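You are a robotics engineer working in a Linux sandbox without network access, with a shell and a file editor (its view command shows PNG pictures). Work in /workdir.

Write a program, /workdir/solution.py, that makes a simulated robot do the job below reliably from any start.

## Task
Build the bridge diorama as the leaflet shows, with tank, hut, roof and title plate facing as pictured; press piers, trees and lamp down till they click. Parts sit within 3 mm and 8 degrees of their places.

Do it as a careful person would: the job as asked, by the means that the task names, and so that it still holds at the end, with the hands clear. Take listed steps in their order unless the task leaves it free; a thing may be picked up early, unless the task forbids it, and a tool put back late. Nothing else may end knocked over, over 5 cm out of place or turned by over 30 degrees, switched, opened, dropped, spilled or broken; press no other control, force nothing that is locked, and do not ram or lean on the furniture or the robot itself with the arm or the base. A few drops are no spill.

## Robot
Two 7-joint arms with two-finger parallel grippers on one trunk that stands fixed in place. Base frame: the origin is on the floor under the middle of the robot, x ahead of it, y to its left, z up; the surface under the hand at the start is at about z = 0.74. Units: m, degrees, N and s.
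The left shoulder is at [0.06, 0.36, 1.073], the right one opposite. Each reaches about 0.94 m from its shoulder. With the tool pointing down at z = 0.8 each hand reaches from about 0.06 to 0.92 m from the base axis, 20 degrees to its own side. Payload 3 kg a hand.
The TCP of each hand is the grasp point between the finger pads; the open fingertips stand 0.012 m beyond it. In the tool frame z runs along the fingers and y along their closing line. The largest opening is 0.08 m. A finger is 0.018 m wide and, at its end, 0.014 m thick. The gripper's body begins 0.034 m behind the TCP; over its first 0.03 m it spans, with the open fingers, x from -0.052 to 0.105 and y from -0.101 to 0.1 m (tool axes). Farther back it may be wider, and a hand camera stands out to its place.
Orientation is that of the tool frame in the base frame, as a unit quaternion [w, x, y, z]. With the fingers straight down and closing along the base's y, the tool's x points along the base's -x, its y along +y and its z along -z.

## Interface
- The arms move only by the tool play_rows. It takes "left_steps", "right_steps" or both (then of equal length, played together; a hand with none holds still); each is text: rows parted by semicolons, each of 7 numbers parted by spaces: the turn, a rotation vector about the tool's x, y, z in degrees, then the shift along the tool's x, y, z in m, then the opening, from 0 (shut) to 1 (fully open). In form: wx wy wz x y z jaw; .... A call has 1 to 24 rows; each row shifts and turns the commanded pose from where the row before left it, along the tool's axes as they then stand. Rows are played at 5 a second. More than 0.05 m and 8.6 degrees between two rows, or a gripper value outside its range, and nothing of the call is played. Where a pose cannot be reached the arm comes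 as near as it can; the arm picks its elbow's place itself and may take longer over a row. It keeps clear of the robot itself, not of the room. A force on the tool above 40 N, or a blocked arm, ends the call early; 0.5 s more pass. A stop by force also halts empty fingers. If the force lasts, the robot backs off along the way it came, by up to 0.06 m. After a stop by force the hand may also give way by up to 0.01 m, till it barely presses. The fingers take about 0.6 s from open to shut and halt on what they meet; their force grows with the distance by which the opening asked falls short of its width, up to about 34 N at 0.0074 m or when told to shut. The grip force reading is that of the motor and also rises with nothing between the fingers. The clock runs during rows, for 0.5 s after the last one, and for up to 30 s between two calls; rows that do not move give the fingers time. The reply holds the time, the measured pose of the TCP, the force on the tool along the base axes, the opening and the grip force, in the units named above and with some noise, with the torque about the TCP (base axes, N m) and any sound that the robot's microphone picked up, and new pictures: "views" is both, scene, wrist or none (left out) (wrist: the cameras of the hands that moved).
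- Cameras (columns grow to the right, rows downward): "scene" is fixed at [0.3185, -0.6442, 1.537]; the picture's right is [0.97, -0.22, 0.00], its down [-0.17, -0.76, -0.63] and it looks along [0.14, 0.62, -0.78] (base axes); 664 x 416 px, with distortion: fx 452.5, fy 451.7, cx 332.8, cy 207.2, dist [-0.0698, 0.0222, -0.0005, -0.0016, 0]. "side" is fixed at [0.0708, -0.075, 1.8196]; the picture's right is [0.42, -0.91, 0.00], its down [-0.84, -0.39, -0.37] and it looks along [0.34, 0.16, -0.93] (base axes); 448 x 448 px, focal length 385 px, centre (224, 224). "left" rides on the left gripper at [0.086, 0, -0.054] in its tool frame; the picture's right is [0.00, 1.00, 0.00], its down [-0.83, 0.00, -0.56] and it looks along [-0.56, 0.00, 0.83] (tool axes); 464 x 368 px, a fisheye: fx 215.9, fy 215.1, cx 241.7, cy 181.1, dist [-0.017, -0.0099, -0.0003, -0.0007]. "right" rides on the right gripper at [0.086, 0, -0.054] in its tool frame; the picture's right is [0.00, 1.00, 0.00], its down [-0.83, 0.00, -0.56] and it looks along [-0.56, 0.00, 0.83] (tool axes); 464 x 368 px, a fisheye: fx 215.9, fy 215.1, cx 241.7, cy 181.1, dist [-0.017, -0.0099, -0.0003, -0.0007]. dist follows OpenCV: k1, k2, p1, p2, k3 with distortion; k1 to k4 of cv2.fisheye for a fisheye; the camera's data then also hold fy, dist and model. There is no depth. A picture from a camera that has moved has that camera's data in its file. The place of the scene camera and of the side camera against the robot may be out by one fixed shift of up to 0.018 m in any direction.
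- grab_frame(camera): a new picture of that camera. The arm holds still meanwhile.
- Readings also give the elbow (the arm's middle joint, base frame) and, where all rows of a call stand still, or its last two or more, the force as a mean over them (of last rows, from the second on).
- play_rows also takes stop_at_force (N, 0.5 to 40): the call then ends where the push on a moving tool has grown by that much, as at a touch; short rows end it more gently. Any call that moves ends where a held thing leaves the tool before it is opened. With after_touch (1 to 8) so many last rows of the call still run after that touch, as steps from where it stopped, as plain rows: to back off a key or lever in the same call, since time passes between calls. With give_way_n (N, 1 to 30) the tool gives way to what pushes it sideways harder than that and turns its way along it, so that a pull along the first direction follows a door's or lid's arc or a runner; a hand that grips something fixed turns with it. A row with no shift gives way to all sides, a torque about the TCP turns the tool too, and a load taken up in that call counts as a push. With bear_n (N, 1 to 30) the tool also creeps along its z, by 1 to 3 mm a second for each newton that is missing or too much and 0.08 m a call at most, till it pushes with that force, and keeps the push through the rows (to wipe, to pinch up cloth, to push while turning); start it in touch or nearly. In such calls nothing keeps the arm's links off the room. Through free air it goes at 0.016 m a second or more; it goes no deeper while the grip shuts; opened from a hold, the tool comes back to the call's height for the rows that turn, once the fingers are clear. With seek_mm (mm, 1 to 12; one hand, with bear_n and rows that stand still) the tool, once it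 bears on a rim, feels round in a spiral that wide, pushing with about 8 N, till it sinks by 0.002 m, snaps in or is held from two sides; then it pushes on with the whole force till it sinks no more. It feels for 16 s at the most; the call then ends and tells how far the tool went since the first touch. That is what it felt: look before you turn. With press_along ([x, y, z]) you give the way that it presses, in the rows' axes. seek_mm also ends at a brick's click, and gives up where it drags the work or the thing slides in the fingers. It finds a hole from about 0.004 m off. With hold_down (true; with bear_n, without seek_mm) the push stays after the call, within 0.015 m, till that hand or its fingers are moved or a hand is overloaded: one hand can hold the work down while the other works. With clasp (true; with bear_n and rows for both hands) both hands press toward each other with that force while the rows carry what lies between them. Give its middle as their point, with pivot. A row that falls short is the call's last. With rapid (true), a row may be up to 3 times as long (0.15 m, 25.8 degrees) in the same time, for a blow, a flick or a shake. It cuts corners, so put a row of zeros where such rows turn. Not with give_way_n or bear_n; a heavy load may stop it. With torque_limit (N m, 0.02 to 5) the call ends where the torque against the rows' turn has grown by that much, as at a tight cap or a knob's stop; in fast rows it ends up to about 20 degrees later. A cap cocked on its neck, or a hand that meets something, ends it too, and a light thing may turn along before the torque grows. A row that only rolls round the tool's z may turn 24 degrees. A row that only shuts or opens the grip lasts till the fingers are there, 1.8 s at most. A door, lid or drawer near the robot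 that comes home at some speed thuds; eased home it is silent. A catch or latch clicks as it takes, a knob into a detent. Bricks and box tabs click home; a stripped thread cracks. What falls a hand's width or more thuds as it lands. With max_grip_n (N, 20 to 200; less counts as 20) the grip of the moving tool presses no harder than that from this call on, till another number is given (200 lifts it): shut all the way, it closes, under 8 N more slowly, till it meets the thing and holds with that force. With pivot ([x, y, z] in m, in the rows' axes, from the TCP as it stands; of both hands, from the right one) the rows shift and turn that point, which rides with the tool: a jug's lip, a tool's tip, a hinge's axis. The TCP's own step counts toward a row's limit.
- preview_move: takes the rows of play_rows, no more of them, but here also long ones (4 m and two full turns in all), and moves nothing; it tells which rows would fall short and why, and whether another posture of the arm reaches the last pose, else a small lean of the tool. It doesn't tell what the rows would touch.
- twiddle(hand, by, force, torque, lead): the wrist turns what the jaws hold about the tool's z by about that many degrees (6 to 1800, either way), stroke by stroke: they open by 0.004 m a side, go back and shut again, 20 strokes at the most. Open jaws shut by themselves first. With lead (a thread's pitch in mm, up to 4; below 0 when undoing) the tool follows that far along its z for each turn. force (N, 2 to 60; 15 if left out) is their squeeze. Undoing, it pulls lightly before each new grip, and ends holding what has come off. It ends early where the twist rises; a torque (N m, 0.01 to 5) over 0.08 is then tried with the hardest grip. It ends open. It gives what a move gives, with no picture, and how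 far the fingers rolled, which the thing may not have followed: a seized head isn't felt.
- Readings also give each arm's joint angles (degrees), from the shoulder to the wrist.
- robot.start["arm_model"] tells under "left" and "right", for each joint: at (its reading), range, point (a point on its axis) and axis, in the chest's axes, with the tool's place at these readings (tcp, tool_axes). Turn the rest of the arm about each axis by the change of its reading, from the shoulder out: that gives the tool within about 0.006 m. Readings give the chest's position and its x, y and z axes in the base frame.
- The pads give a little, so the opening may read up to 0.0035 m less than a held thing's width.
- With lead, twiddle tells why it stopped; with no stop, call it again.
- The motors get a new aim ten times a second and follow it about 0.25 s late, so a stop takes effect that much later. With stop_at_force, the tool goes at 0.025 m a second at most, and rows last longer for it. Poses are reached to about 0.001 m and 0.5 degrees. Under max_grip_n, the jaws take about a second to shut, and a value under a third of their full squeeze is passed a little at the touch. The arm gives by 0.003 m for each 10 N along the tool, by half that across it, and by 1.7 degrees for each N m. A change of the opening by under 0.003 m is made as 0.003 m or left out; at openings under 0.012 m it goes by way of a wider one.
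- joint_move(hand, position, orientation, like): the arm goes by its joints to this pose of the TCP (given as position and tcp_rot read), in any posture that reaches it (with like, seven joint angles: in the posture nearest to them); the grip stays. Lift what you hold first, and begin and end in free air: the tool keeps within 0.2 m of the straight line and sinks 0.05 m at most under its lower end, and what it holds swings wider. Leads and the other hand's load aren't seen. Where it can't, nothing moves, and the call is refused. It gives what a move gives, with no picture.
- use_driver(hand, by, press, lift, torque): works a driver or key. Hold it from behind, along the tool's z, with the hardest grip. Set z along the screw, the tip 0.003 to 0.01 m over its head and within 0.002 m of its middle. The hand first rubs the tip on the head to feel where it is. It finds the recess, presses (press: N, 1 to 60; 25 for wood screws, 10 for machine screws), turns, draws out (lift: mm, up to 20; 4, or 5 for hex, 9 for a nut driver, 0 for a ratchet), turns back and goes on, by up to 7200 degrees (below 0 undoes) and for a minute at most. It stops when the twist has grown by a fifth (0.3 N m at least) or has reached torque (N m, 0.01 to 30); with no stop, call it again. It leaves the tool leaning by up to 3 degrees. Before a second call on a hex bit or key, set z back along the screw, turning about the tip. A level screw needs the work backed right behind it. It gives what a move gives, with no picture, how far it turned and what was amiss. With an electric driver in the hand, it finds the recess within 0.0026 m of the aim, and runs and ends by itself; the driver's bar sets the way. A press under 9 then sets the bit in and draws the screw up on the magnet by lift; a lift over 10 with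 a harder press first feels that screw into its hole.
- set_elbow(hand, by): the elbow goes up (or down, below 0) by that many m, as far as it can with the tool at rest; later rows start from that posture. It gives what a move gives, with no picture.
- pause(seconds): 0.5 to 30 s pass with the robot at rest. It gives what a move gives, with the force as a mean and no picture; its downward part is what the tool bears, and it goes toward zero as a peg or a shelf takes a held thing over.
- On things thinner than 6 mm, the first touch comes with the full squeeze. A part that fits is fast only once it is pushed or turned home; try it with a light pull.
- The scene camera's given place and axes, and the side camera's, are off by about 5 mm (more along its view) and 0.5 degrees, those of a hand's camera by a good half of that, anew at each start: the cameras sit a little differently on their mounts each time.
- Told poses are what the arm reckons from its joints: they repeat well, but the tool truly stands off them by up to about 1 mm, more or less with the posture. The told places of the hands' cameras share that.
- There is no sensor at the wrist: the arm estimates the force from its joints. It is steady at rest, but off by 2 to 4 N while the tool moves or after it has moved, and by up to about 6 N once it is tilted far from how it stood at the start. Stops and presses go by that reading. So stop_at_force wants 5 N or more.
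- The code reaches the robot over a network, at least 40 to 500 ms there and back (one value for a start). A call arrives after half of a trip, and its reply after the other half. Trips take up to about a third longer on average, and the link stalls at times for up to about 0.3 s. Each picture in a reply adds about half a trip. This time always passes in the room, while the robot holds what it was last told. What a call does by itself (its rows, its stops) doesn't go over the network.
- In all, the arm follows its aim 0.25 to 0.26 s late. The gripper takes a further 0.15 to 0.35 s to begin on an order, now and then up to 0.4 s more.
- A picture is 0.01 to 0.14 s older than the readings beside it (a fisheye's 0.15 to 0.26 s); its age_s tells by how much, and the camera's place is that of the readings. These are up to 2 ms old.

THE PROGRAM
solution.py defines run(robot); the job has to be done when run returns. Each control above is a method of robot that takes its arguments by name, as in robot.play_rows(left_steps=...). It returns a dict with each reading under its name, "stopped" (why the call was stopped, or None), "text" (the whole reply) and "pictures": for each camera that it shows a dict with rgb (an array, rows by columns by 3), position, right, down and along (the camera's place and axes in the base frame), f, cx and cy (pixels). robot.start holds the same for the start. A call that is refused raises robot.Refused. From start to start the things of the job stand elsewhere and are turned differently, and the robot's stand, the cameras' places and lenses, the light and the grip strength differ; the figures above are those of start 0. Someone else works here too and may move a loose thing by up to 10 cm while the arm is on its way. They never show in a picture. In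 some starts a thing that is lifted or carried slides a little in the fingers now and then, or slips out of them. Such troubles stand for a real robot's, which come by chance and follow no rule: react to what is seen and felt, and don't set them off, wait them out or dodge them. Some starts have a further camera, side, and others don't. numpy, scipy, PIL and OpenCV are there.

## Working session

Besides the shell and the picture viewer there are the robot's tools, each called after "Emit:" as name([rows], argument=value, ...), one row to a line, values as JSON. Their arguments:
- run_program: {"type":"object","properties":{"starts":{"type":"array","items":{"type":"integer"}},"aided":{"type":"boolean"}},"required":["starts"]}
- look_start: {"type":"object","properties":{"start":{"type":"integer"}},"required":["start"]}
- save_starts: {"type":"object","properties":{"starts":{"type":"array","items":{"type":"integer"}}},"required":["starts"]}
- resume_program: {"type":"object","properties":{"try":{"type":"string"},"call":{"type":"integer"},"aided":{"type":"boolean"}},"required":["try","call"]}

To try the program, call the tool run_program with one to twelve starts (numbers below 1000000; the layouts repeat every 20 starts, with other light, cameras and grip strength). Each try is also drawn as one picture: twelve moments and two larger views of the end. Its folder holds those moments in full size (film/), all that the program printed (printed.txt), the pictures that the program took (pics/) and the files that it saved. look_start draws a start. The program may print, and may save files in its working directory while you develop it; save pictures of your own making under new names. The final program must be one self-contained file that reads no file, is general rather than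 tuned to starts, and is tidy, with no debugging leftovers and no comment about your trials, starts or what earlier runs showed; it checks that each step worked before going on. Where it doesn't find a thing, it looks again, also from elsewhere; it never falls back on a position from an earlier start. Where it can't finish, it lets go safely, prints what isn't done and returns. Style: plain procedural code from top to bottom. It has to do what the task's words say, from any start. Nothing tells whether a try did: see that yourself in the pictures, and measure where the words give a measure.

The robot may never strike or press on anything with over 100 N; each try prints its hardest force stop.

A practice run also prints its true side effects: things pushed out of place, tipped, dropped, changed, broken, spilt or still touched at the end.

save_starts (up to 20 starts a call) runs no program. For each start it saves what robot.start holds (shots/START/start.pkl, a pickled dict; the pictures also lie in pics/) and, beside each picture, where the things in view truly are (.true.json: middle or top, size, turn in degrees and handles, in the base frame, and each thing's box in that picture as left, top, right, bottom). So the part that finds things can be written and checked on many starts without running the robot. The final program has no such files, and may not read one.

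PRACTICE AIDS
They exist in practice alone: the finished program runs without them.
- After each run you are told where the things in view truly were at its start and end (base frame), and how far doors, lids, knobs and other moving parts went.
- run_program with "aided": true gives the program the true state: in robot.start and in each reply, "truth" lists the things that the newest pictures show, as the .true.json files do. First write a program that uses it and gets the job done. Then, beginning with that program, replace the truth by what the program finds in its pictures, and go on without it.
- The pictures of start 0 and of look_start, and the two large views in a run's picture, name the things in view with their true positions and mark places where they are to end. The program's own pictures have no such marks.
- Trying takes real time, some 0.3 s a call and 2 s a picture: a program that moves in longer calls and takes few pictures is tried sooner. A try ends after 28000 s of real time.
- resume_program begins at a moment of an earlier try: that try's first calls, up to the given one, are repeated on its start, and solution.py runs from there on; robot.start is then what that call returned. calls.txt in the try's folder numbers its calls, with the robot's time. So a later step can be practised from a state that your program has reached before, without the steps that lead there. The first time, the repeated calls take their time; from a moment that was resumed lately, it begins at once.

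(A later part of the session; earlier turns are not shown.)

```bash
cd /workdir && cat src/30_camera.py src/32_fit.py
```

```text
# ---------------------------------------------------------------- pictures

def told_camera(picture):
    axes = np.array([picture["right"], picture["down"], picture["along"]]).T
    return frame(picture["position"], Rotation.from_matrix(axes).as_matrix())


def make_view(hand, picture):
    """A hand camera's picture with the tool pose that it was taken from."""
    tool = told_camera(picture) @ inv(arms[hand].told_mount)
    tool[:3, 3] = world.reading[hand + "_position"]
    angles = np.linspace(0, 1.5, 600)
    return Record(hand=hand, tool=tool, gap=world.reading[hand + "_finger_gap"] / MM,
                  rgb=cv2.GaussianBlur(picture["rgb"].astype(np.float32), (0, 0), 0.6), angles=angles,
                  radii=angles * np.polyval([*picture["dist"][::-1], 1], angles ** 2),
                  focal=np.array([picture["f"], picture["fy"]]), centre=np.array([picture["cx"], picture["cy"]]))


def camera(view):
    return view.tool @ arms[view.hand].mount


def to_pixels(view, local):
    """Pixels of points given in the camera's axes."""
    across = np.hypot(local[..., 0], local[..., 1]) + 1e-12
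    radius = np.interp(np.arctan2(across, local[..., 2]), view.angles, view.radii)
    return local[..., :2] * (radius / across)[..., None] * view.focal + view.centre


def project(view, points):
    return to_pixels(view, apply(inv(camera(view)), points))


def rays(view, pixels):
    flat = (pixels - view.centre) / view.focal
    radius = np.linalg.norm(flat, axis=-1, keepdims=True) + 1e-12
    angle = np.interp(radius, view.radii, view.angles)
    return np.concatenate([flat / radius * np.sin(angle), np.cos(angle)], -1) @ camera(view)[:3, :3].T


def on_level(view, directions, height=TABLE):
    """Where rays from the camera meet a level plane."""
    eye = camera(view)[:3, 3]
    return eye + unit(directions) * ((height - eye[2]) / np.minimum(unit(directions)[..., 2:], -0.05))


def usable(view, pixels):
    """Whether pixels lie within the lens's circle and above the gripper's body."""
    u, v = pixels[..., 0], pixels[..., 1]
    return ((np.linalg.norm(pixels - view.centre, axis=-1) < 1.02 * view.focal[0]) & (v > 3)
            & (v < view.centre[1] + 0.56 * view.focal[1]) & (u > 3) & (u < view.rgb.shape[1] - 4))


def sample(image, pixels):
    return cv2.remap(image, pixels.astype(np.float32), None, cv2.INTER_LINEAR)


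def tones(view, rgb):
    """Warmth, greenness and log brightness of colours, the table being plain white."""
    red, green, blue = np.moveaxis(rgb / arms[view.hand].white + 0.03, -1, 0)
    total = red + green + blue
    return (red - blue) / total, (2 * green - red - blue) / total / 1.7, np.log(total / 3)


def likeness(tone, material):
    """How much tones look like a material (an index, or one for each), from 0 to 1."""
    warmth, greenness, brightness, hue_spread, brightness_spread = np.moveaxis(PALETTE[material], -1, 0)
    strength = np.hypot(warmth, greenness) + 1e-6
    hue = np.arctan2(greenness, warmth)
    noise = 0.0035 * np.exp(-0.7 * tone[2]) + hue_spread
    along = (tone[0] * np.cos(hue) + tone[1] * np.sin(hue) - strength) / (noise + 0.14 * strength)
    across = (tone[1] * np.cos(hue) - tone[0] * np.sin(hue)) / (noise + 0.03 * strength)
    misfit = along ** 2 + across ** 2 + ((tone[2] - brightness) / brightness_spread) ** 2
    return 1 / (1 + (misfit / 9) ** 3)


def fingers(view):
    return [Record(kind="finger", pose=view.tool @ turn("z", angle) @ shift(y=view.gap / 2)) for angle in (0, 180)]


def trace(view, pixels, things):
    """Range, material, surface normal and index of the thing (or -1) that each pixel should show."""
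    eye, directions = camera(view)[:3, 3], rays(view, pixels)
    reach = np.linalg.norm(on_level(view, directions, TABLE - 2 * MM) - eye, axis=1)
    material, index = np.zeros(len(pixels), int), np.full(len(pixels), -1)
    normal = np.tile([0.0, 0.0, 1.0], (len(pixels), 1))
    for i, thing in enumerate(things):
        shape = SHAPES[thing.kind]
        off_line = np.linalg.norm(np.cross(directions, apply(thing.pose, shape.middle) - eye), axis=1)
        near = np.flatnonzero(off_line < shape.radius)
        if len(near):
            distance, face = cast(shape, apply(inv(thing.pose), eye), directions[near] @ thing.pose[:3, :3])
            first = (distance < reach[near]) & (face >= 0)
            near, face = near[first], face[first]
            reach[near], index[near] = distance[first], i
            material[near] = shape.materials[face]
            normal[near] = shape.normals[face] @ thing.pose[:3, :3].T
    return reach, material, normal, index

# ---------------------------------------------------------------- fitting models to edges

# How far a fit may be expected to shift (m) and turn (rad) a thing, along and about three axes.
ON_TABLE = np.array([0.02, 0.02, 1e-6, 1e-6, 1e-6, 0.3])
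IN_FINGERS = np.array([0.0003, 0.0015, 0.002, 0.005, 0.005, 0.01])
IN_SEAT = np.array([0.0003, 0.0003, 0.0003, 1e-6, 1e-6, 0.005])
ANY_WAY = np.array([0.003, 0.003, 0.003, 0.06, 0.06, 0.06])
FALLEN = np.array([0.005, 0.005, 0.005, 0.2, 0.2, 0.2])


def scene_for(view, thing):
    """The thing, then the fingers and all else that may hide it or lie behind it."""
    return [thing] + fingers(view) + others(thing)


def edge_points(view, thing):
    """Points on the thing's visible edges, their pixels and normals, and the materials on both sides."""
    shape, eye = SHAPES[thing.kind], camera(view)[:3, 3]
    facing = shape.normals @ apply(inv(thing.pose), eye) + shape.offsets > 0
    start, end, left, right = shape.edges.T
    sharp = (shape.normals[left] * shape.normals[right]).sum(1) < 0.65
    shown = (facing[left] != facing[right]) | (facing[left] & sharp)
    start, end = apply(thing.pose, shape.vertices[start[shown]]), apply(thing.pose, shape.vertices[end[shown]])
    spacing = 2 + 25 * shape.radius
    counts = np.round(np.linalg.norm(project(view, start) - project(view, end), axis=1) / spacing).astype(int)
    edge = np.repeat(np.arange(len(counts)), counts)
    share = (np.arange(len(edge)) - (np.cumsum(counts) - counts)[edge] + 0.5) / counts[edge]
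    points = start[edge] + (end - start)[edge] * share[:, None]
    pixels = project(view, points)
    normals = unit(project(view, points + (end - start)[edge] * 1e-3) - pixels)[:, ::-1] * (-1, 1)
    probes = pixels + normals * np.array([0, -0.3, 0.3])[:, None, None]
    reach, material, surface, _ = (np.array(np.split(found, 3)) for found in
                                   trace(view, probes.reshape(-1, 2), scene_for(view, thing)))
    real = ((material[1] != material[2]) | ((surface[1] * surface[2]).sum(1) < 0.65)
            | (np.abs(reach[1] - reach[2]) > 4 * MM))
    keep = real & usable(view, pixels) & (reach[0] > np.linalg.norm(points - eye, axis=1) - 0.3 * MM)
    return points[keep], pixels[keep], normals[keep], material[1:, keep]


def edge_misfit(view, thing, reach):
    """Edge points, how their pixels follow them, how far off the pictured edges lie and how surely."""
    points, pixels, normals, sides = edge_points(view, thing)
    if not len(points):
        return points, points, np.zeros(0), np.zeros(0)
    steps = np.arange(-2 * reach - 4, 2 * reach + 5) / 2
    lines = pixels[:, None] + normals[:, None] * steps[:, None]
    rgb = 1 + sum(sample(view.rgb, lines + side * normals[:, None, ::-1] * (-1, 1)) for side in (-1, 0, 1)) / 3
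    light = (rgb / arms[view.hand].white) ** 1.8
    change = ndimage.gaussian_filter1d(light / light.mean((1, 2), keepdims=True), 1.2, axis=1, order=1)
    contrast = np.sqrt(change.mean(2) ** 2 + 9 * change.var(2))
    tone = tones(view, rgb)
    before, after = likeness(tone, sides[0][:, None]), likeness(tone, sides[1][:, None])
    fitting = (0.2 + before[:, :-8]) * (0.2 + after[:, 8:]) / 1.44
    reverse = (0.2 + after[:, :-8]) * (0.2 + before[:, 8:]) / 1.44
    fitting = fitting * np.minimum(1, 0.2 + fitting / reverse)
    low, middle, high = contrast[:, 3:-5], contrast[:, 4:-4], contrast[:, 5:-3]
    sure = ((middle >= low) & (middle > high)) * np.sqrt(fitting) * middle ** 2 / (middle ** 2 + 0.033 ** 2)
    best = np.arange(len(points)), (sure * np.exp(-(steps[4:-4] / reach) ** 2)).argmax(1)
    offsets = steps[4:-4][best[1]] + ((high - low) / np.maximum(2 * middle - low - high, 1e-9))[best].clip(-1, 1) / 4
    slopes = np.stack([((project(view, points + axis) - pixels) * normals).sum(1) for axis in np.eye(3) * 1e-5], 1)
    return points, slopes / 1e-5, offsets, sure[best] / (1 + (offsets / (0.35 * reach)) ** 2)


def lever(pivot, points, slopes):
    """How edge pixels follow the shifts and turns of a frame that carries the points."""
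    return np.c_[slopes @ pivot[:3, :3], np.cross(points - pivot[:3, 3], slopes) @ pivot[:3, :3]]


def refine(thing, views, freedom=ON_TABLE, axes=np.eye(3), reaches=(10, 8, 6, 4, 3, 2, 2)):
    """Moves a thing's pose onto its pictured edges; returns the share of edges that are then met."""
    moved, met = np.zeros(6), []
    for reach in reaches:
        pivot = frame(apply(thing.pose, SHAPES[thing.kind].middle), axes)
        stiffness, pull, met = np.diag(freedom ** -2.0), -moved / freedom ** 2, []
        for view in views:
            points, slopes, offsets, weights = edge_misfit(view, thing, reach)
            J = lever(pivot, points, slopes)
            stiffness, pull = stiffness + (J.T * weights) @ J, pull + (J.T * weights) @ offsets
            met += list(weights)
        step = np.linalg.solve(stiffness, pull)
        thing.pose, moved = pivot @ twist(step) @ inv(pivot) @ thing.pose, moved + step
    return sum(met) / max(len(met), 20)


def calibrate(base, views):
    """Fits the base's pose together with the places of the cameras on the hands."""
    freedom = np.r_[ON_TABLE, np.tile(np.repeat([0.004, 0.006], 3), 2)]
    moved = np.zeros(18)
    for reach in (10, 10, 8, 6, 4, 3, 2, 2, 2):
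        stiffness, pull = np.diag(freedom ** -2.0), -moved / freedom ** 2
        for view in views:
            points, slopes, offsets, weights = edge_misfit(view, base, reach)
            by_camera = -lever(camera(view), points, slopes)
            J = np.hstack([lever(base.pose, points, slopes)] + [by_camera * (view.hand == hand) for hand in HANDS])
            stiffness, pull = stiffness + (J.T * weights) @ J, pull + (J.T * weights) @ offsets
        step = np.linalg.solve(stiffness, pull)
        base.pose, moved = base.pose @ twist(step[:6]), moved + step
        for hand, change in zip(HANDS, step[6:].reshape(2, 6)):
            arms[hand].mount = arms[hand].mount @ twist(change)
```

```bash
cd /workdir && cat src/34_find.py
```

```text
# ---------------------------------------------------------------- finding things

def level_grid(x0, x1, y0, y1, cell, height=TABLE):
    x, y = np.mgrid[x0:x1:cell, y0:y1:cell]
    return np.stack([x, y, np.full_like(x, height)], -1)


def square_grid(centre, half, cell):
    half = math.ceil(half / cell) * cell
    return level_grid(centre[0] - half, centre[0] + half + cell / 2, centre[1] - half,
                      centre[1] + half + cell / 2, cell, centre[2])


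def covered(view, things, grid, only=None):
    """The cells of a level grid that things cover in a view; with only, their solids of these materials."""
    mask, eye = np.zeros(grid.shape[:2], np.uint8), camera(view)[:3, 3]
    cell = grid[1, 0, 0] - grid[0, 0, 0]
    for thing in things:
        for (material, _), corners in zip(SOLIDS[thing.kind], SHAPES[thing.kind].solids):
            if only is None or material.split()[0] in only:
                cells = (on_level(view, apply(thing.pose, corners) - eye, grid[0, 0, 2]) - grid[0, 0]) / cell
                cv2.fillConvexPoly(mask, cv2.convexHull((16 * cells[:, 1::-1]).astype(np.int32)), 1, shift=4)
    return mask


def grown(mask, cells):
    return cv2.dilate(mask, cv2.getStructuringElement(cv2.MORPH_ELLIPSE, (2 * cells + 1,) * 2))


def evidence(view, materials, grid, known):
    """How much a grid's cells look like any of the materials, and which are seen past the known things."""
    pixels = project(view, grid)
    seen = usable(view, pixels) & (grown(covered(view, known + fingers(view), grid), 1) == 0)
    tone = tones(view, sample(view.rgb, pixels))
    like = np.max([likeness(tone, MATERIALS.index(name)) for name in materials], axis=0)
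    if "table" not in materials:
        like = like * (1 - likeness(tone, 0))
    return (like * seen).astype(np.float32), seen


def overview(views, materials, grid, known):
    """The evidence of several views together; near views count most."""
    total, weights = 0, 1e-3
    for view in views:
        like, seen = evidence(view, materials, grid, known)
        weight = seen * np.linalg.norm(grid - camera(view)[:3, 3], axis=2) ** -4
        total, weights = total + like * weight, weights + weight
    return (total / weights).astype(np.float32), weights > 1e-2


def balance_white(views):
    """Takes the table's colour in each camera as its white."""
    for hand in HANDS:
        grid = level_grid(0.42, 0.7, -0.55, 0.55, 0.01)
        pixels = [(view, project(view, grid)) for view in views if view.hand == hand]
        colours = np.concatenate([sample(view.rgb, at)[usable(view, at)] for view, at in pixels])
        arms[hand].white = np.median(colours[colours.sum(1) > np.median(colours.sum(1))], axis=0)
        for spread in (0.03, 0.015, 0.01):
            warmth, greenness, brightness = tones(pixels[0][0], colours)
            arms[hand].white = colours[(np.hypot(warmth, greenness) < spread) & (brightness > -0.45)].mean(0)


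def measure_table(views):
    """Finds the table's front and back edges and its left end; walls stand behind and to the left."""
    grid = level_grid(0.1, 1.3, -0.75, 1.1, 0.005)
    bare = overview(views, ["table"], grid, [])[0]
    patches = ndimage.label(ndimage.binary_opening(bare > 0.6, iterations=3))[0]
    top = patches == np.bincount(patches[patches > 0]).argmax()
    world.front, world.back = grid[top.sum(1) > 15, 0, 0][[0, -1]]
    world.right, world.left = grid[0, top.sum(0) > 15, 1][[0, -1]]


def resting(kind, attitude, x, y):
    """The pose of a thing that lies on the table in this attitude, with its middle over x, y."""
    shape = SHAPES[kind]
    middle = apply(attitude, shape.middle)
    return frame((x - middle[0], y - middle[1], TABLE - apply(attitude, shape.vertices)[:, 2].min())) @ attitude


def middle_of(thing):
    return apply(thing.pose, SHAPES[thing.kind].middle)


def variants(kind, pose):
    """The poses that are the same as this one for a part of this kind."""
    count = SYMMETRY.get(kind, 1)
    return [pose @ turn("z", 360 * i / count) for i in range(count)]


def mismatch(kind, pose, like):
    """By how many mm or degrees two poses of a part differ."""
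    spin = 180 / SYMMETRY[kind] if SYMMETRY.get(kind, 1) > 2 else 0
    distance, angle = min((apart(variant, like) for variant in variants(kind, pose)), key=lambda found: found[1])
    return max(distance, math.degrees(math.acos(min(1, pose[:3, 2] @ like[:3, 2]))) if spin else angle)


def clearest(views, point, known, count=3):
    """The nearest views that show a point."""
    def shows(view):
        pixel = project(view, np.array([point]))
        return (usable(view, pixel)[0] and trace(view, pixel, known + fingers(view))[0][0]
                > np.linalg.norm(point - camera(view)[:3, 3]) - 0.02)
    return sorted(filter(shows, views), key=lambda view: np.linalg.norm(camera(view)[:3, 3] - point))[:count]


def match_outline(kind, rests, views, centre, reach, known):
    """Scores and poses at which a kind's outline matches the pictures near a point, best first."""
    radius, materials = SHAPES[kind].radius, LOOKS[kind].split()
    cell, half = max(1.5 * MM, radius / 45), 1.25 * radius + 10 * MM
    patch, whole = square_grid(centre, half, cell), square_grid(centre, half + reach, cell)
    pictures = [evidence(view, materials, whole, known)[0] for view in views]
    found = []
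    for rest in rests:
        scan = []
        for yaw in range(0, 360, 6 if radius > 0.06 else 10):
            thing, total = Record(kind=kind, pose=resting(kind, turn("z", yaw) @ rest, *centre[:2])), 0
            for view, picture in zip(views, pictures):
                inside = covered(view, [thing], patch, materials)
                ring = grown(inside, 4) - grown(inside, 1)
                stencil = inside / (inside.sum() + 1) - ring / (ring.sum() + 1)
                total = total + cv2.matchTemplate(picture, stencil.astype(np.float32), cv2.TM_CCORR) / len(views)
            step = whole[np.unravel_index(total.argmax(), total.shape)] - patch[0, 0]
            scan.append((total.max(), frame(step) @ thing.pose))
        scores = np.array([score for score, _ in scan])
        found += [scan[i] for i in np.flatnonzero(scores == ndimage.maximum_filter1d(scores, 7, mode="wrap"))[:6]]
    return sorted(found, key=lambda entry: -entry[0])


def agreement(thing, views):
    """How well the pixels on and round a thing show the materials that they should, from 0 to 1."""
    shape = SHAPES[thing.kind]
    points = apply(thing.pose, shape.skin[::len(shape.skin) // 700 + 1])
    likes, materials = [], []
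    for view in views:
        pixels = project(view, points) + np.random.default_rng(0).normal(0, 3, (len(points), 2))
        _, material, _, index = trace(view, pixels, scene_for(view, thing))
        like = likeness(tones(view, sample(view.rgb, pixels[None])[0]), material)
        own = usable(view, pixels) & (index <= 0)
        likes, materials = np.r_[likes, like[own]], np.r_[materials, material[own]]
    weights = (np.bincount(materials.astype(int), minlength=1) + 10.0)[materials.astype(int)] ** -0.7
    return (likes * weights).sum() / max(weights.sum(), 2)


def rank(thing, poses, views, freedom=ON_TABLE):
    """Quality and pose of each guess at a thing's pose after fitting it to the views, best first."""
    ranked = []
    for pose in poses:
        guess = Record(name=thing.name, kind=thing.kind, pose=pose)
        ranked.append((math.sqrt(refine(guess, views, freedom) * agreement(guess, views)), guess.pose))
    return sorted(ranked, key=lambda entry: -entry[0])


def nudged(pose):
    """A pose and its near neighbours, so that a fit does not stay caught on the wrong edges."""
    return [pose] + [frame(axis * (1, 1, 0) * step * MM) @ pose for axis in pose[:3, :3].T if abs(axis[2]) < 0.6
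                     for step in (-5, -2.5, 2.5, 5)]


def others(thing):
    return [other_thing for other_thing in world.things if other_thing.name != thing.name and not other_thing.lost]


def likely_places(thing, views, around=None, reach=0.15):
    """The middles of patches in a thing's colours that no other known thing accounts for, best first."""
    kind, known = thing.kind, others(thing)
    size, cell = min(SHAPES[kind].radius, 0.1), 3 * MM
    grid = level_grid(world.front, world.back, world.right, world.left, cell, TABLE + min(size / 3, 0.03))
    like = overview(views, ["paper"] if kind == "leaflet" else LOOKS[kind].split(), grid, known)[0]
    bare, seen = overview(views, ["table"], grid, known)
    crowd = cv2.GaussianBlur(seen * (1 - bare), (0, 0), size / cell) * (kind not in FIXTURES)
    blobs, places = cv2.GaussianBlur(like, (0, 0), size / cell / 3) / (crowd + 0.05), []
    if around is not None:
        blobs[np.linalg.norm((grid - around)[..., :2], axis=2) > reach] = 0
    while len(places) < 8 and blobs.max() > 0.4:
        places.append(grid[np.unravel_index(blobs.argmax(), blobs.shape)])
        blobs[np.linalg.norm(grid - places[-1], axis=2) < size] = 0
    return places


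def search(thing, views, *where):
    """The ranked guesses at the pose of a thing that rests on the table in one of its usual ways."""
    kind, known, matches = thing.kind, others(thing), []
    for centre in likely_places(thing, views, *where):
        near = clearest(views, centre, known)
        if near:
            leeway = 0.15 if kind == "leaflet" else 0.7 * min(SHAPES[kind].radius, 0.1)
            for _ in range(1 + (kind in FIXTURES)):
                found = match_outline(kind, USUAL_RESTS.get(kind, [UPRIGHT]), near, centre, leeway, known)
                centre = np.r_[middle_of(Record(kind=kind, pose=found[0][1]))[:2], centre[2]]
                leeway = 0.03
            matches.append((found, near))
    best = max([found[0][0] for found, _ in matches], default=0)
    ranked = [entry for found, near in matches for entry in
              rank(thing, [pose for score, pose in found if score > max(0.7 * best, 0.2)], near)]
    return sorted(ranked, key=lambda entry: -entry[0])


def occupancy(thing, views, voxels):
    """How much the views speak for (1) or against (-1) a thing filling each voxel."""
    total, count = 0, 0
    for view in views:
        pixels = np.mgrid[:view.rgb.shape[1]:1.5, :view.rgb.shape[0]:1.5].T
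        reach, material = (found.reshape(pixels.shape[:2]) for found in
                           trace(view, pixels.reshape(-1, 2), others(thing) + fingers(view))[:2])
        tone = tones(view, sample(view.rgb, pixels))
        like = np.max([likeness(tone, MATERIALS.index(name)) for name in LOOKS[thing.kind].split()], axis=0)
        expected = np.max([likeness(tone, np.roll(material, step, (0, 1))) for step in product((-1, 0, 1), repeat=2)], 0)
        at = project(view, voxels.reshape(len(voxels), -1, 3))
        seen = usable(view, at) & (np.linalg.norm(voxels - camera(view)[:3, 3], axis=3).reshape(at.shape[:2])
                                   < sample(reach.astype(np.float32), at / 1.5) + 2 * MM)
        total, count = total + seen * sample((like - expected).astype(np.float32), at / 1.5), count + seen
    return np.where(count > 0, total / (count + 1), -0.3).reshape(voxels.shape[:3])


def search_fallen(thing, views, around):
    """The ranked guesses at the pose of a thing that may lie in any way, on the table or on other things."""
    shape, cell, rng = SHAPES[thing.kind], 3 * MM, np.random.default_rng(0)
    voxels = square_grid(np.r_[around[:2], TABLE], 0.17, cell)[:, :, None] + np.outer(np.arange(-2, 36), (0, 0, cell))
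    field = occupancy(thing, views, voxels)
    chance = ndimage.gaussian_filter(np.maximum(field - 0.2, 0), shape.radius / cell / 4).ravel() ** 3 + 1e-30
    places = voxels.reshape(-1, 3)[rng.choice(len(chance), 1200, p=chance / chance.sum())]
    turns, skin = Rotation.random(1200, rng).as_matrix(), shape.skin[::len(shape.skin) // 120 + 1] - shape.middle

    def fill(places, turns):
        points = (skin @ turns.swapaxes(1, 2) + places[:, None] - voxels[0, 0, 0]) / cell
        return ndimage.map_coordinates(field, np.moveaxis(points, 2, 0), order=1, cval=-0.5).mean(1)

    scores = fill(places, turns)
    for spread in np.geomspace(0.4, 0.03, 120):
        moved = places + rng.normal(0, spread * 0.015, places.shape)
        turned = Rotation.from_rotvec(rng.normal(0, spread * rng.random((len(places), 1)), places.shape)).as_matrix() @ turns
        tried = fill(moved, turned)
        better = tried > scores
        places[better], turns[better], scores[better] = moved[better], turned[better], tried[better]
    poses = []
    for i in np.argsort(-scores)[:400]:
        pose = frame(places[i], turns[i]) @ frame(-shape.middle)
        if len(poses) < 24 and scores[i] > 0.6 * scores.max() and all(mismatch(thing.kind, pose, kept) > 25 for kept in poses):
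            poses.append(pose)
    return rank(thing, poses, views, FALLEN)


def in_sight(thing, view):
    """The share of a thing that a view would show."""
    skin = SHAPES[thing.kind].skin
    pixels = project(view, apply(thing.pose, skin[::len(skin) // 80 + 1]))
    return np.mean(usable(view, pixels) & (trace(view, pixels, scene_for(view, thing))[3] <= 0))


def settle_facing(thing, views):
    """Gives a thing that of its look-alike poses which the pixels favour; tells whether they do so clearly."""
    poses = [thing.pose @ change for change in [UPRIGHT] + LOOKALIKES.get(thing.kind, [])]
    lowest = [apply(pose, SHAPES[thing.kind].vertices)[:, 2].min() for pose in poses]
    guesses = [Record(name=thing.name, kind=thing.kind, pose=frame((0, 0, lowest[0] - low)) @ pose)
               for pose, low in zip(poses, lowest)]
    if len(guesses) == 2:
        for guess in guesses:
            refine(guess, views)
    scores = np.zeros(len(guesses))
    for view in views:
        corners = np.concatenate([project(view, apply(guess.pose, SHAPES[thing.kind].vertices)) for guess in guesses])
        (left, top), (right, bottom) = corners.min(0), corners.max(0)
        pixels = np.mgrid[left:right:1.5, top:bottom:1.5].reshape(2, -1).T
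        tone = tones(view, sample(view.rgb, pixels[None])[0])
        scores += [likeness(tone, trace(view, pixels, scene_for(view, guess))[1]) @ usable(view, pixels)
                   for guess in guesses]
    thing.pose = guesses[scores.argmax()].pose
    return (scores > scores.max() - 35).sum() == 1


def map_clutter(views):
    """Points on whatever else stands on the table, carved out of the space through which bare table shows."""
    cell, layers = 0.01, 15
    grid = level_grid(world.front + 0.02, world.back + 0.05, -0.8, world.left - 0.02, cell)
    carved, strange = np.zeros((*grid.shape[:2], layers), bool), np.zeros(grid.shape[:2])
    for view in views:
        bare, seen = evidence(view, ["table"], grid, world.things)
        strange += seen * (1 - 2 * bare)
        patches = ndimage.label(ndimage.binary_opening(bare > 0.6, np.ones((3, 3))))[0]
        bare = ((patches > 0) & (np.bincount(patches.ravel())[patches] > 60)).astype(np.float32)
        eye = camera(view)[:3, 3]
        for layer in range(layers):
            beyond = on_level(view, grid + (0, 0, layer * cell) - eye) - grid[0, 0]
            carved[..., layer] |= sample(bare, beyond[..., 1::-1] / cell) > 0.6
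    footprint = ndimage.binary_opening((strange > 1.2) & ~carved[..., 0], np.ones((2, 2)))
    footprint = footprint | ndimage.binary_closing(footprint, iterations=3)
    solid = ndimage.binary_dilation(footprint[..., None] & (np.cumsum(carved, axis=2) == 0))
    world.clutter = np.argwhere(solid & ~ndimage.binary_erosion(solid)) * cell + grid[0, 0]
```

```bash
cd /workdir && cat src/40_arm.py src/45_look.py
```

```text
# ---------------------------------------------------------------- arm kinematics and clearance

POSTURE_WEIGHTS = np.array([0.3, 0.1, 1.0, 0.0, 0.5, 0.0, 0.0])
STRETCHED_ELBOW = math.radians(30)
PARKED = np.array([-0.3, -0.55, 0, 2.3, 0, 1.0, 0])
HAND_BALLS = np.array([(0, 0, -260, 60), (0, 0, -200, 60), (0, 0, -140, 60), (0, 0, -78, 56),
                       (0, 68, -72, 48), (0, -68, -72, 48), (0, -70, -140, 35),
                       (93, 0, -66, 24)]) * MM


def forward(hand, q):
    """Tool poses, joint places and joint axes for a batch of postures."""
    arm = arms[hand]
    R, t = np.tile(np.eye(3), (len(q), 1, 1)), np.zeros((len(q), 3))
    joints, axes = np.zeros((2, len(q), 7, 3))
    for i in range(7):
        joints[:, i], axes[:, i] = R @ arm.points[i] + t, R @ arm.axes[i]
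        K = np.cross(np.eye(3), arm.axes[i])
        angle = (q[:, i] - arm.zero[i])[:, None, None]
        R = R @ (np.eye(3) + np.sin(angle) * K + (1 - np.cos(angle)) * (K @ K))
        t = joints[:, i] - R @ arm.points[i]
    T = np.tile(np.eye(4), (len(q), 1, 1))
    T[:, :3, :3], T[:, :3, 3] = R, t
    return T @ arm.tool, joints, axes


def strain(hand, q):
    """How awkward postures are, and the slope of that."""
    low, high = arms[hand].limits
    near = np.maximum(0, q - high + 0.4) - np.maximum(0, low + 0.4 - q)
    return (POSTURE_WEIGHTS * q * q + 12 * near * near).sum(-1), 2 * POSTURE_WEIGHTS * q + 24 * near


def inverse(hand, targets, q, rounds=25, ease=0.0):
    """Postures near q that reach the targets, and their strain (infinite where none does)."""
    low, high = arms[hand].limits
    for k in range(rounds):
        T, joints, axes = forward(hand, q)
        error = np.c_[targets[:, :3, 3] - T[:, :3, 3], 0.3 * rotvec(targets[:, :3, :3] @ T[:, :3, :3].swapaxes(1, 2))]
        Jt = np.concatenate([np.cross(axes, T[:, None, :3, 3] - joints), 0.3 * axes], 2)
        J = Jt.swapaxes(1, 2)
        relief = np.clip(-ease * strain(hand, q)[1], -0.1, 0.1)[..., None] * (k < rounds - 6)
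        step = relief + Jt @ np.linalg.solve(J @ Jt + 2e-4 * np.eye(6), error[..., None] - J @ relief)
        q = q + step[..., 0] * 0.4 / np.maximum(0.4, np.abs(step).max(1))
        if ease and k < rounds / 3:
            middle = (low[6] + high[6]) / 2
            q[:, 6] = middle + (q[:, 6] - middle + math.pi) % (2 * math.pi) - math.pi
            q[:, :6] = np.clip(q[:, :6], low[:6] + 0.06, high[:6] - 0.06)
        else:
            q = np.clip(q, low + 0.06, high - 0.06)
    return q, np.where(np.linalg.norm(error, axis=1) < MM, strain(hand, q)[0], np.inf)


def postures(hand, targets):
    """The easiest posture for each target pose, and its strain."""
    targets = np.repeat(np.array(targets), 3, axis=0)
    offset = targets[:, :3, 3] - arms[hand].points[0]
    seeds = np.tile([[0, 0.3, 0, 2.2, roll, 0.7, 0] for roll in (-1, 0, 1)], (len(targets) // 3, 1))
    seeds[:, 0] = -SIDE[hand] * np.arctan2(offset[:, 1], offset[:, 0])
    q, cost = inverse(hand, targets, seeds, rounds=50, ease=0.08)
    best = cost.reshape(-1, 3).argmin(1) + np.arange(0, len(cost), 3)
    return q[best], cost[best]


def arm_balls(hand, q):
    """Centres and radii of balls: four up to the elbow, eight down to the flange, then on hand and load."""
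    T, joints, axes = forward(hand, q)
    shoulder, bend, elbow, wrist = joints[:, [0, 2, 3, 4]].transpose(1, 0, 2)
    links = [shoulder - (0, 0, 0.27), shoulder - (0, 0, 0.14), shoulder, (shoulder + bend) / 2, elbow,
             (2 * elbow + wrist) / 3, (elbow + 2 * wrist) / 3, wrist + 0.05 * axes[:, 5],
             wrist - 0.05 * axes[:, 5]]
    riders = np.r_[HAND_BALLS, [(0, side * (arms[hand].jaw * 0.04 + 0.011), -0.006, 0.024) for side in BOTH]]
    load = arms[hand].load
    if load:
        skin = SHAPES[load.kind].skin
        riders = np.r_[riders, [(*point, 0.006) for point in apply(inv(load.held), skin[::len(skin) // 40])]]
    riding = riders[:, :3] @ T[:, :3, :3].swapaxes(1, 2) + T[:, None, :3, 3]
    return (np.concatenate([np.stack(links, 1), riding], 1),
            np.r_[0.11, 0.1, 0.11, 0.09, 0.11, 0.1, 0.1, 0.075, 0.075, riders[:, 3]])


def other(hand):
    return HANDS[hand == "left"]


def obstacles(without=None):
    """Points on all that stands on the table."""
    return np.concatenate([world.clutter] + [apply(thing.pose, SHAPES[thing.kind].skin) for thing in
                                             world.things if thing is not without and not thing.hand])


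def arm_clearance(hand, q, tree, in_transit=False, beside=PARKED):
    """Least room round an arm per posture, the other arm standing beside it; in transit also round the hand."""
    centres, radii = arm_balls(hand, q)
    own = np.linalg.norm(centres[:, 9:17, None] - centres[:, None, :4], axis=3) - radii[9:17, None] - radii[:4]
    span = slice(4, None if in_transit else 12)
    room = np.minimum(tree.query(centres[:, span], distance_upper_bound=0.2)[0], centres[:, span, 2] - TABLE)
    walls = (np.array([world.back, world.left]) + 0.01 - centres[:, span, :2]).min(2)
    room = np.minimum(room, walls) - radii[span]
    if in_transit and arms[hand].load:
        room = np.c_[room, centres[:, -1, :2] - (world.front, world.right)]
    theirs, their_radii = arm_balls(other(hand), np.atleast_2d(beside))
    between = np.linalg.norm(centres[:, 4:, None] - theirs[:, None], axis=3) - radii[4:, None] - their_radii
    return np.minimum.reduce([room.min(1), between.min((1, 2)) - 0.01, own.min((1, 2)) + 0.02])


# ---------------------------------------------------------------- moving

def tool_pose(hand):
    w, x, y, z = world.reading[hand + "_tcp_rot"]
    return frame(world.reading[hand + "_position"], Rotation.from_quat([x, y, z, w]).as_matrix())


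def take_reading(reply):
    world.reading = reply
    for hand in HANDS:
        arms[hand].q = np.radians(reply[hand + "_joint angles"])


def take_reply(hand, reply):
    """Notes what a move has reported; returns why the arm stopped early, if it did."""
    take_reading(reply)
    world.heard += str(reply.get("heard", ""))
    if reply["stopped"]:
        arms[hand].aim = tool_pose(hand)
        if arms[hand].load and "left the tool" in reply["stopped"]:
            raise Trouble(f"the {arms[hand].load.kind} has slipped out of the fingers")
    return reply["stopped"]


def play(hand, rows, **options):
    """Plays rows and follows the commanded pose; returns why the arm stopped early, if it did."""
    arm = arms[hand]
    for i in range(0, len(rows), 24):
        text = ";".join(" ".join(f"{v:.6f}" for v in (*np.degrees(row[3:]), *row[:3], arm.jaw))
                        for row in rows[i:i + 24])
        if take_reply(hand, world.robot.play_rows(**{hand + "_steps": text}, **options)):
            return world.reading["stopped"]
        for row in rows[i:i + 24]:
            arm.aim = arm.aim @ twist(row)
    return None


def glide(hand, *targets, step=0.03, rest=1, **options):
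    """Moves the tool along straight lines through the targets."""
    rows, at = [], arms[hand].aim
    for target in targets:
        way, spin = target[:3, 3] - at[:3, 3], rotvec(inv(at) @ target)
        count = int(max(np.linalg.norm(way) / step, np.linalg.norm(spin) / 0.13)) + 1
        for _ in range(count):
            rows.append(np.r_[at[:3, :3].T @ way, spin] / count)
            at = at @ twist(rows[-1])
    return play(hand, rows + [np.zeros(6)] * rest, **options)


def set_jaws(hand, millimetres):
    arms[hand].jaw = min(1.0, millimetres / 80)
    play(hand, [np.zeros(6)])


def swing(hand, q, target):
    """One move by the joints; a move that the robot refuses is tried in two halves."""
    arm = arms[hand]
    x, y, z, w = Rotation.from_matrix(target[:3, :3]).as_quat().tolist()
    try:
        reply = world.robot.joint_move(hand=hand, position=target[:3, 3].tolist(),
                                       orientation=[w, x, y, z], like=np.degrees(q).tolist())
    except world.robot.Refused as refusal:
        if np.abs(q - arm.q).max() < 0.4:
            raise Trouble(f"the {hand} arm refuses a move: {refusal}")
        half = (q + arm.q) / 2
        swing(hand, half, forward(hand, half[None])[0][0])
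        return swing(hand, q, target)
    arm.aim = target
    if take_reply(hand, reply) or apart(tool_pose(hand), target)[0] > 5:
        arm.aim = tool_pose(hand)
        raise Trouble(f"the {hand} arm was stopped on its way")


def route(hand, goal, beside=PARKED):
    """Postures that lead the arm to the goal posture with room to spare, or None."""
    start, tree = arms[hand].q, cKDTree(obstacles())
    low, high = arms[hand].limits

    def raised(q, height):
        lifted, cost = inverse(hand, shift(0, 0, height) @ forward(hand, q[None])[0], q[None])
        leaned = q - np.array([0, 1, 0, 0.3, 0, -0.7, 0]) * height / 450
        return lifted[0] if np.isfinite(cost[0]) else np.clip(leaned, low + 0.06, high - 0.06)

    def free(i, j):
        count = int(np.abs(stops[j] - stops[i]).max() / 0.06) + 3
        growth = np.linspace(0, 0.004 * count, count)
        wanted = np.minimum(0.03, np.minimum(room[i] + growth, room[j] + growth[::-1])) - 0.003
        return (arm_clearance(hand, np.linspace(stops[i], stops[j], count), tree, True, beside) > wanted).all()

    stops = np.array([start, goal])
    room = np.minimum(0.03, arm_clearance(hand, stops, tree, True, beside))
    room -= 0.3 * np.abs(room) + 0.002
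    if free(0, 1):
        return [goal]
    stops = np.array([start, goal] + [raised(q, height) for height in (50, 110, 200, 320)
                                      for q in (start, goal, (start + goal) / 2)])
    stops = np.r_[stops, np.clip(stops[8:] + np.random.default_rng(0).normal(0, 0.4, (6, 6, 7)),
                                 low + 0.1, high - 0.1).reshape(-1, 7)]
    room = np.r_[room, [0.03] * (len(stops) - 2)]
    legs = 0.6 + np.linalg.norm((stops[:, None] - stops) * (1, 1, 1, 1, 0.6, 0.6, 0.3), axis=2)
    cramped = 2 + np.flatnonzero(arm_clearance(hand, stops[2:], tree, True, beside) < 0.03)
    legs[cramped] = legs[:, cramped] = legs[0, 1] = legs[1, 0] = np.inf
    proven = set()
    while True:
        lengths, toward_goal = dijkstra(legs, indices=1, return_predecessors=True)
        if np.isinf(lengths[0]):
            return None
        way = [0]
        while way[-1] != 1:
            way.append(toward_goal[way[-1]])
        for i, j in zip(way, way[1:]):
            if (i, j) not in proven and not free(i, j):
                legs[i, j] = legs[j, i] = np.inf
                break
            proven.add((i, j))
        else:
            return list(stops[way[1:]])


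def follow_route(hand, q, target):
    way = route(hand, q, arms[other(hand)].q)
    if way is None:
        raise Trouble(f"the {hand} arm has no free way")
    for via in way[:-1]:
        swing(hand, via, forward(hand, via[None])[0][0])
    swing(hand, q, target)


def park(hand):
    """Folds an arm up on its own side, out of the other's way."""
    if not arms[hand].parked:
        q = np.r_[PARKED[:6], arms[hand].q[6].clip(-2.5, 1.0)]
        follow_route(hand, q, forward(hand, q[None])[0][0])
        arms[hand].parked = True


def travel(hand, q, target):
    """Takes the tool to a pose in free air, in the posture q."""
    park(other(hand))
    arms[hand].parked = False
    follow_route(hand, q, target)


def set_up(robot):
    start = robot.start
    world.robot, world.heard, world.things = robot, "", []
    for hand in HANDS:
        model, chest = start["arm_model"][hand], np.array(start["chest position"])
        axes = Rotation.from_matrix(np.array(model["tool_axes"]).T).as_matrix()
        arms[hand] = Record(zero=np.radians(model["at"]), limits=np.radians(model["range"]).T,
                            points=model["point"] + chest, axes=unit(model["axis"]),
                            tool=frame(model["tcp"] + chest, axes), jaw=1.0, load=None, parked=False)
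        arms[hand].limits[0, 3] = STRETCHED_ELBOW
    take_reading(start)
    for hand in HANDS:
        arm, picture = arms[hand], start["pictures"][hand]
        arm.aim = tool_pose(hand)
        arm.mount = arm.told_mount = inv(arm.aim) @ told_camera(picture)

# ---------------------------------------------------------------- looking

SWEEP_HEIGHT = 1.06
SWEEP = [(0.42, 0.42, 30), (0.7, 0.42, 10), (0.7, 0.1, 10), (0.42, 0.1, 30)]
# Bearing, slants and distance of the views by which the cameras are calibrated.
BASE_VIEWS = [(60, (15, 26, 35), 0.25), (120, (35, 45), 0.17), (160, (15, 26, 35), 0.25),
              (200, (35, 45), 0.15), (240, (15, 26, 35), 0.25), (300, (26, 40), 0.2)]
SEEN_FROM_AFAR = 0.28
SEEN_FROM_NEAR = 0.38


def snapshot(hand):
    play(hand, [np.zeros(6)])
    view = make_view(hand, world.robot.grab_frame(camera=hand)["pictures"][hand])
    load = arms[hand].load
    if load:
        load.pose = view.tool @ inv(load.held)
    return view


def look_from(hands, poses):
    """A picture from the easiest of these tool poses, or None if none can be reached."""
    tree, choices = cKDTree(obstacles()), []
    for hand in hands if poses else []:
        q, cost = postures(hand, poses)
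        cost = cost + 0.5 * np.abs(q - arms[hand].q).max(1) + 1.5 * arms[hand].parked
        free = np.isfinite(cost) & (arm_clearance(hand, q, tree, True) > 0.015)
        choices += [(cost[i], hand, q[i], poses[i]) for i in np.flatnonzero(free)]
    for _, hand, q, pose in sorted(choices, key=lambda choice: choice[0])[:4]:
        if route(hand, q):
            travel(hand, q, pose)
            return snapshot(hand)
    return None


def look_at(point, bearings, slants, distance, hands=HANDS):
    """A picture of a point from one of these bearings and slants, past the leaflet."""
    poses = []
    for bearing, slant, tilt in product(bearings, slants, (26, 40)):
        axes = turn("z", bearing + 180) @ turn("y", tilt - slant) @ DOWN
        toward_eye = apply(turn("z", bearing) @ turn("y", slant), (0, 0, 1))
        line = apply(inv(world.leaflet.pose), point + np.outer(np.linspace(0, distance, 12), toward_eye))
        if outside(SHAPES["leaflet"], line).min() > 0.01:
            poses.append(frame(point + distance * toward_eye - apply(axes, arms["left"].mount[:3, 3])) @ axes)
    return look_from(hands, poses)


def sweep(offset=0):
    """Pictures of the whole table from above, by both hands."""
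    views = [look_from([hand], [frame((x - offset, (y + offset) * SIDE[hand], SWEEP_HEIGHT + extra))
                                @ turn("y", pitch) @ DOWN for extra in (0, 0.05)])
             for hand in HANDS for x, y, pitch in SWEEP]
    return [view for view in views if view]


def find(kind, views, *where):
    """Adds a thing of this kind to the known ones if the views show one that is not known yet."""
    thing = Record(kind=kind, name=len(world.things), hand=None, seat=None, lost=False, examined=False,
                   handled=False, clicked=False, sure=kind not in LOOKALIKES)
    ranked = search(thing, views, *where)
    if ranked and ranked[0][0] > SEEN_FROM_AFAR:
        thing.pose = ranked[0][1]
        world.things.append(thing)
        return thing
    return None


def survey():
    """Finds the table, the base, the leaflet and the parts, and calibrates the cameras on the base."""
    world.back, world.left, world.base, world.leaflet = 1.3, 0.64, None, None
    world.clutter = level_grid(0.55, 1.3, -0.8, 0.8, 0.02, SWEEP_HEIGHT - 0.055).reshape(-1, 3)
    for hand in HANDS:
        glide(hand, frame((0, 0, max(0, SWEEP_HEIGHT - arms[hand].aim[2, 3]))) @ arms[hand].aim)
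    views, offsets = [], [0, -0.1, 0.08]
    while offsets and not world.leaflet:
        views += sweep(offsets.pop(0))
        balance_white(views)
        measure_table(views)
        world.base = world.base or find("base", views)
        world.leaflet = world.base and find("leaflet", views, middle_of(world.base), 0.55)
    if not world.leaflet:
        raise Trouble("the base and its leaflet are not to be seen")
    map_clutter(views)
    for hand, (bearing, slants, distance) in product(HANDS[::-1], BASE_VIEWS):
        view = look_at(middle_of(world.base), (bearing - 20, bearing, bearing + 20), slants, distance, [hand])
        views += [view] if view else []
    calibrate(world.base, views)
    missing = sorted((kind for kind, *_ in STEPS), key=list(LOOKS).index)
    while True:
        missing = [kind for kind in missing if not find(kind, views)]
        if not missing or not offsets:
            break
        views += sweep(offsets.pop(0))
    map_clutter(views)


def follow_base(views):
    """Fits the base afresh, as the arm sees it from here; what sits on it goes along."""
    base, before = world.base, world.base.pose
    if refine(base, views) < 0.2:
        ranked = search(base, views, middle_of(base))
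        base.pose = ranked[0][1] if ranked and ranked[0][0] > SEEN_FROM_AFAR else before
    for part in world.things:
        if part.seat is not None:
            part.pose = base.pose @ part.seat
    if np.max(apart(before, base.pose)) > 8:
        raise Trouble("the base has been moved")


def spot_again(part, views):
    """Finds a part at its last place or, unless that was examined, near by; tells whether the views show it."""
    quality, pose = rank(part, nudged(part.pose), views)[0]
    skin = SHAPES[part.kind].skin
    last_place = cKDTree(apply(pose, skin))
    for rival_quality, rival in [] if part.examined else search(part, views, middle_of(part), 0.16)[:3]:
        overlaps = last_place.query(apply(rival, skin))[0].min() < 3 * MM
        if mismatch(part.kind, rival, pose) > 5 and (overlaps or quality < SEEN_FROM_NEAR + 0.1):
            rival_quality, rival = rank(part, nudged(rival), views)[0]
            if rival_quality > quality + 0.04 * (mismatch(part.kind, rival, part.pose) > 10):
                quality, pose = rival_quality, rival
    if quality > SEEN_FROM_NEAR:
        part.sure = part.kind not in LOOKALIKES or (part.sure and mismatch(part.kind, pose, part.pose) < 10)
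        part.pose = pose
    return quality > SEEN_FROM_NEAR


def check_neighbours(part, view):
    """Follows the loose parts near by that are no longer where they were."""
    for thing in world.things:
        if (thing is not part and thing.kind not in FIXTURES and thing.seat is None and not thing.lost
                and np.linalg.norm(middle_of(thing) - view.tool[:3, 3]) < 0.22
                and in_sight(thing, view) > 0.8 and agreement(thing, [view]) < 0.4):
            spot_again(thing, [view])


def look_round(point, views, slants, distance):
    """Adds a picture of a point from a side that the views have not had yet."""
    taken = [unit((camera(view)[:3, 3] - point)[:2]) for view in views]
    bearings = [bearing for bearing in range(0, 360, 20)
                if all(side @ turn("z", bearing)[:2, 0] < 0.5 for side in taken)]
    view = look_at(point, bearings, slants, distance)
    views += [view] if view else []
    return view


def all_round(point, views, count, distance):
    """The views, filled up to a number with pictures of a point from other sides."""
    while len(views) < count and look_round(point, views, (30, 42), distance):
        pass
    return views


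def make_sure(part, views):
    """Looks at a part from more sides until it is clear which way it faces."""
    while not part.sure and not settle_facing(part, views) and len(views) < 4:
        if not look_round(middle_of(part), views, (50, 60), 0.16):
            break
    part.sure = True


def examine(part, point):
    """Looks at a place from several sides; tells whether the part lies there, in whatever way."""
    views = all_round(np.r_[point[:2], TABLE + 0.01], [], 4, 0.24)
    found = search(part, views, point, 0.2)[:1] if views else []
    found = [(quality + 0.05, pose) for quality, pose in found] + (search_fallen(part, views, point) if len(views) > 1 else [])
    quality, pose = max(found, key=lambda entry: entry[0], default=(0, None))
    if quality > SEEN_FROM_NEAR:
        part.pose, part.lost, part.examined, part.sure = pose, False, True, part.kind not in LOOKALIKES
        make_sure(part, views[:3])
    return quality > SEEN_FROM_NEAR


def hunt(part):
    """Looks for a part that is not where it was: there, on the base, then over the whole table."""
    if not (examine(part, middle_of(part)) or examine(part, middle_of(world.base))
            or any(examine(part, place) for place in likely_places(part, sweep())[:4])):
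        raise Trouble(f"a {part.kind} is not to be seen")


def look_over():
    """Pictures of the diorama from all sides."""
    views = all_round(middle_of(world.base), [], 4, 0.24)
    follow_base(views)
    return views


def clearly_turned(part, views):
    """Whether the views show a part clearly facing another way than it should."""
    guess = Record(**vars(part))
    return settle_facing(guess, views) and mismatch(part.kind, guess.pose, part.pose) > 45


def sits_right(part, views):
    """Measures whether a part is at its seat; if not, it counts as lost."""
    as_seated = rank(part, [part.pose], views, IN_SEAT)[0][0]
    quality, pose = rank(part, nudged(part.pose), views, ANY_WAY)[0]
    middle = frame(SHAPES[part.kind].middle)
    distance, angle = apart(part.pose @ middle, pose @ middle)
    elsewhere = quality > as_seated + 0.04 and (distance > 2.3 or angle > 6)
    if as_seated < 0.3 or elsewhere or clearly_turned(part, views):
        part.pose, part.seat, part.lost = pose, None, True
    return not part.lost


def is_seated(part, hand, doubtful):
    """Checks a part that a hand has just left: by one picture, and in doubt from more sides."""
    views = [snapshot(hand)]
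    follow_base(views)
    quality, pose = rank(part, nudged(part.pose), views)[0]
    if (not doubtful and quality > SEEN_FROM_NEAR and mismatch(part.kind, pose, part.pose) < 1.5
            and not clearly_turned(part, views)):
        return True
    follow_base(all_round(middle_of(part), views, 3, 0.18))
    return sits_right(part, views)
```

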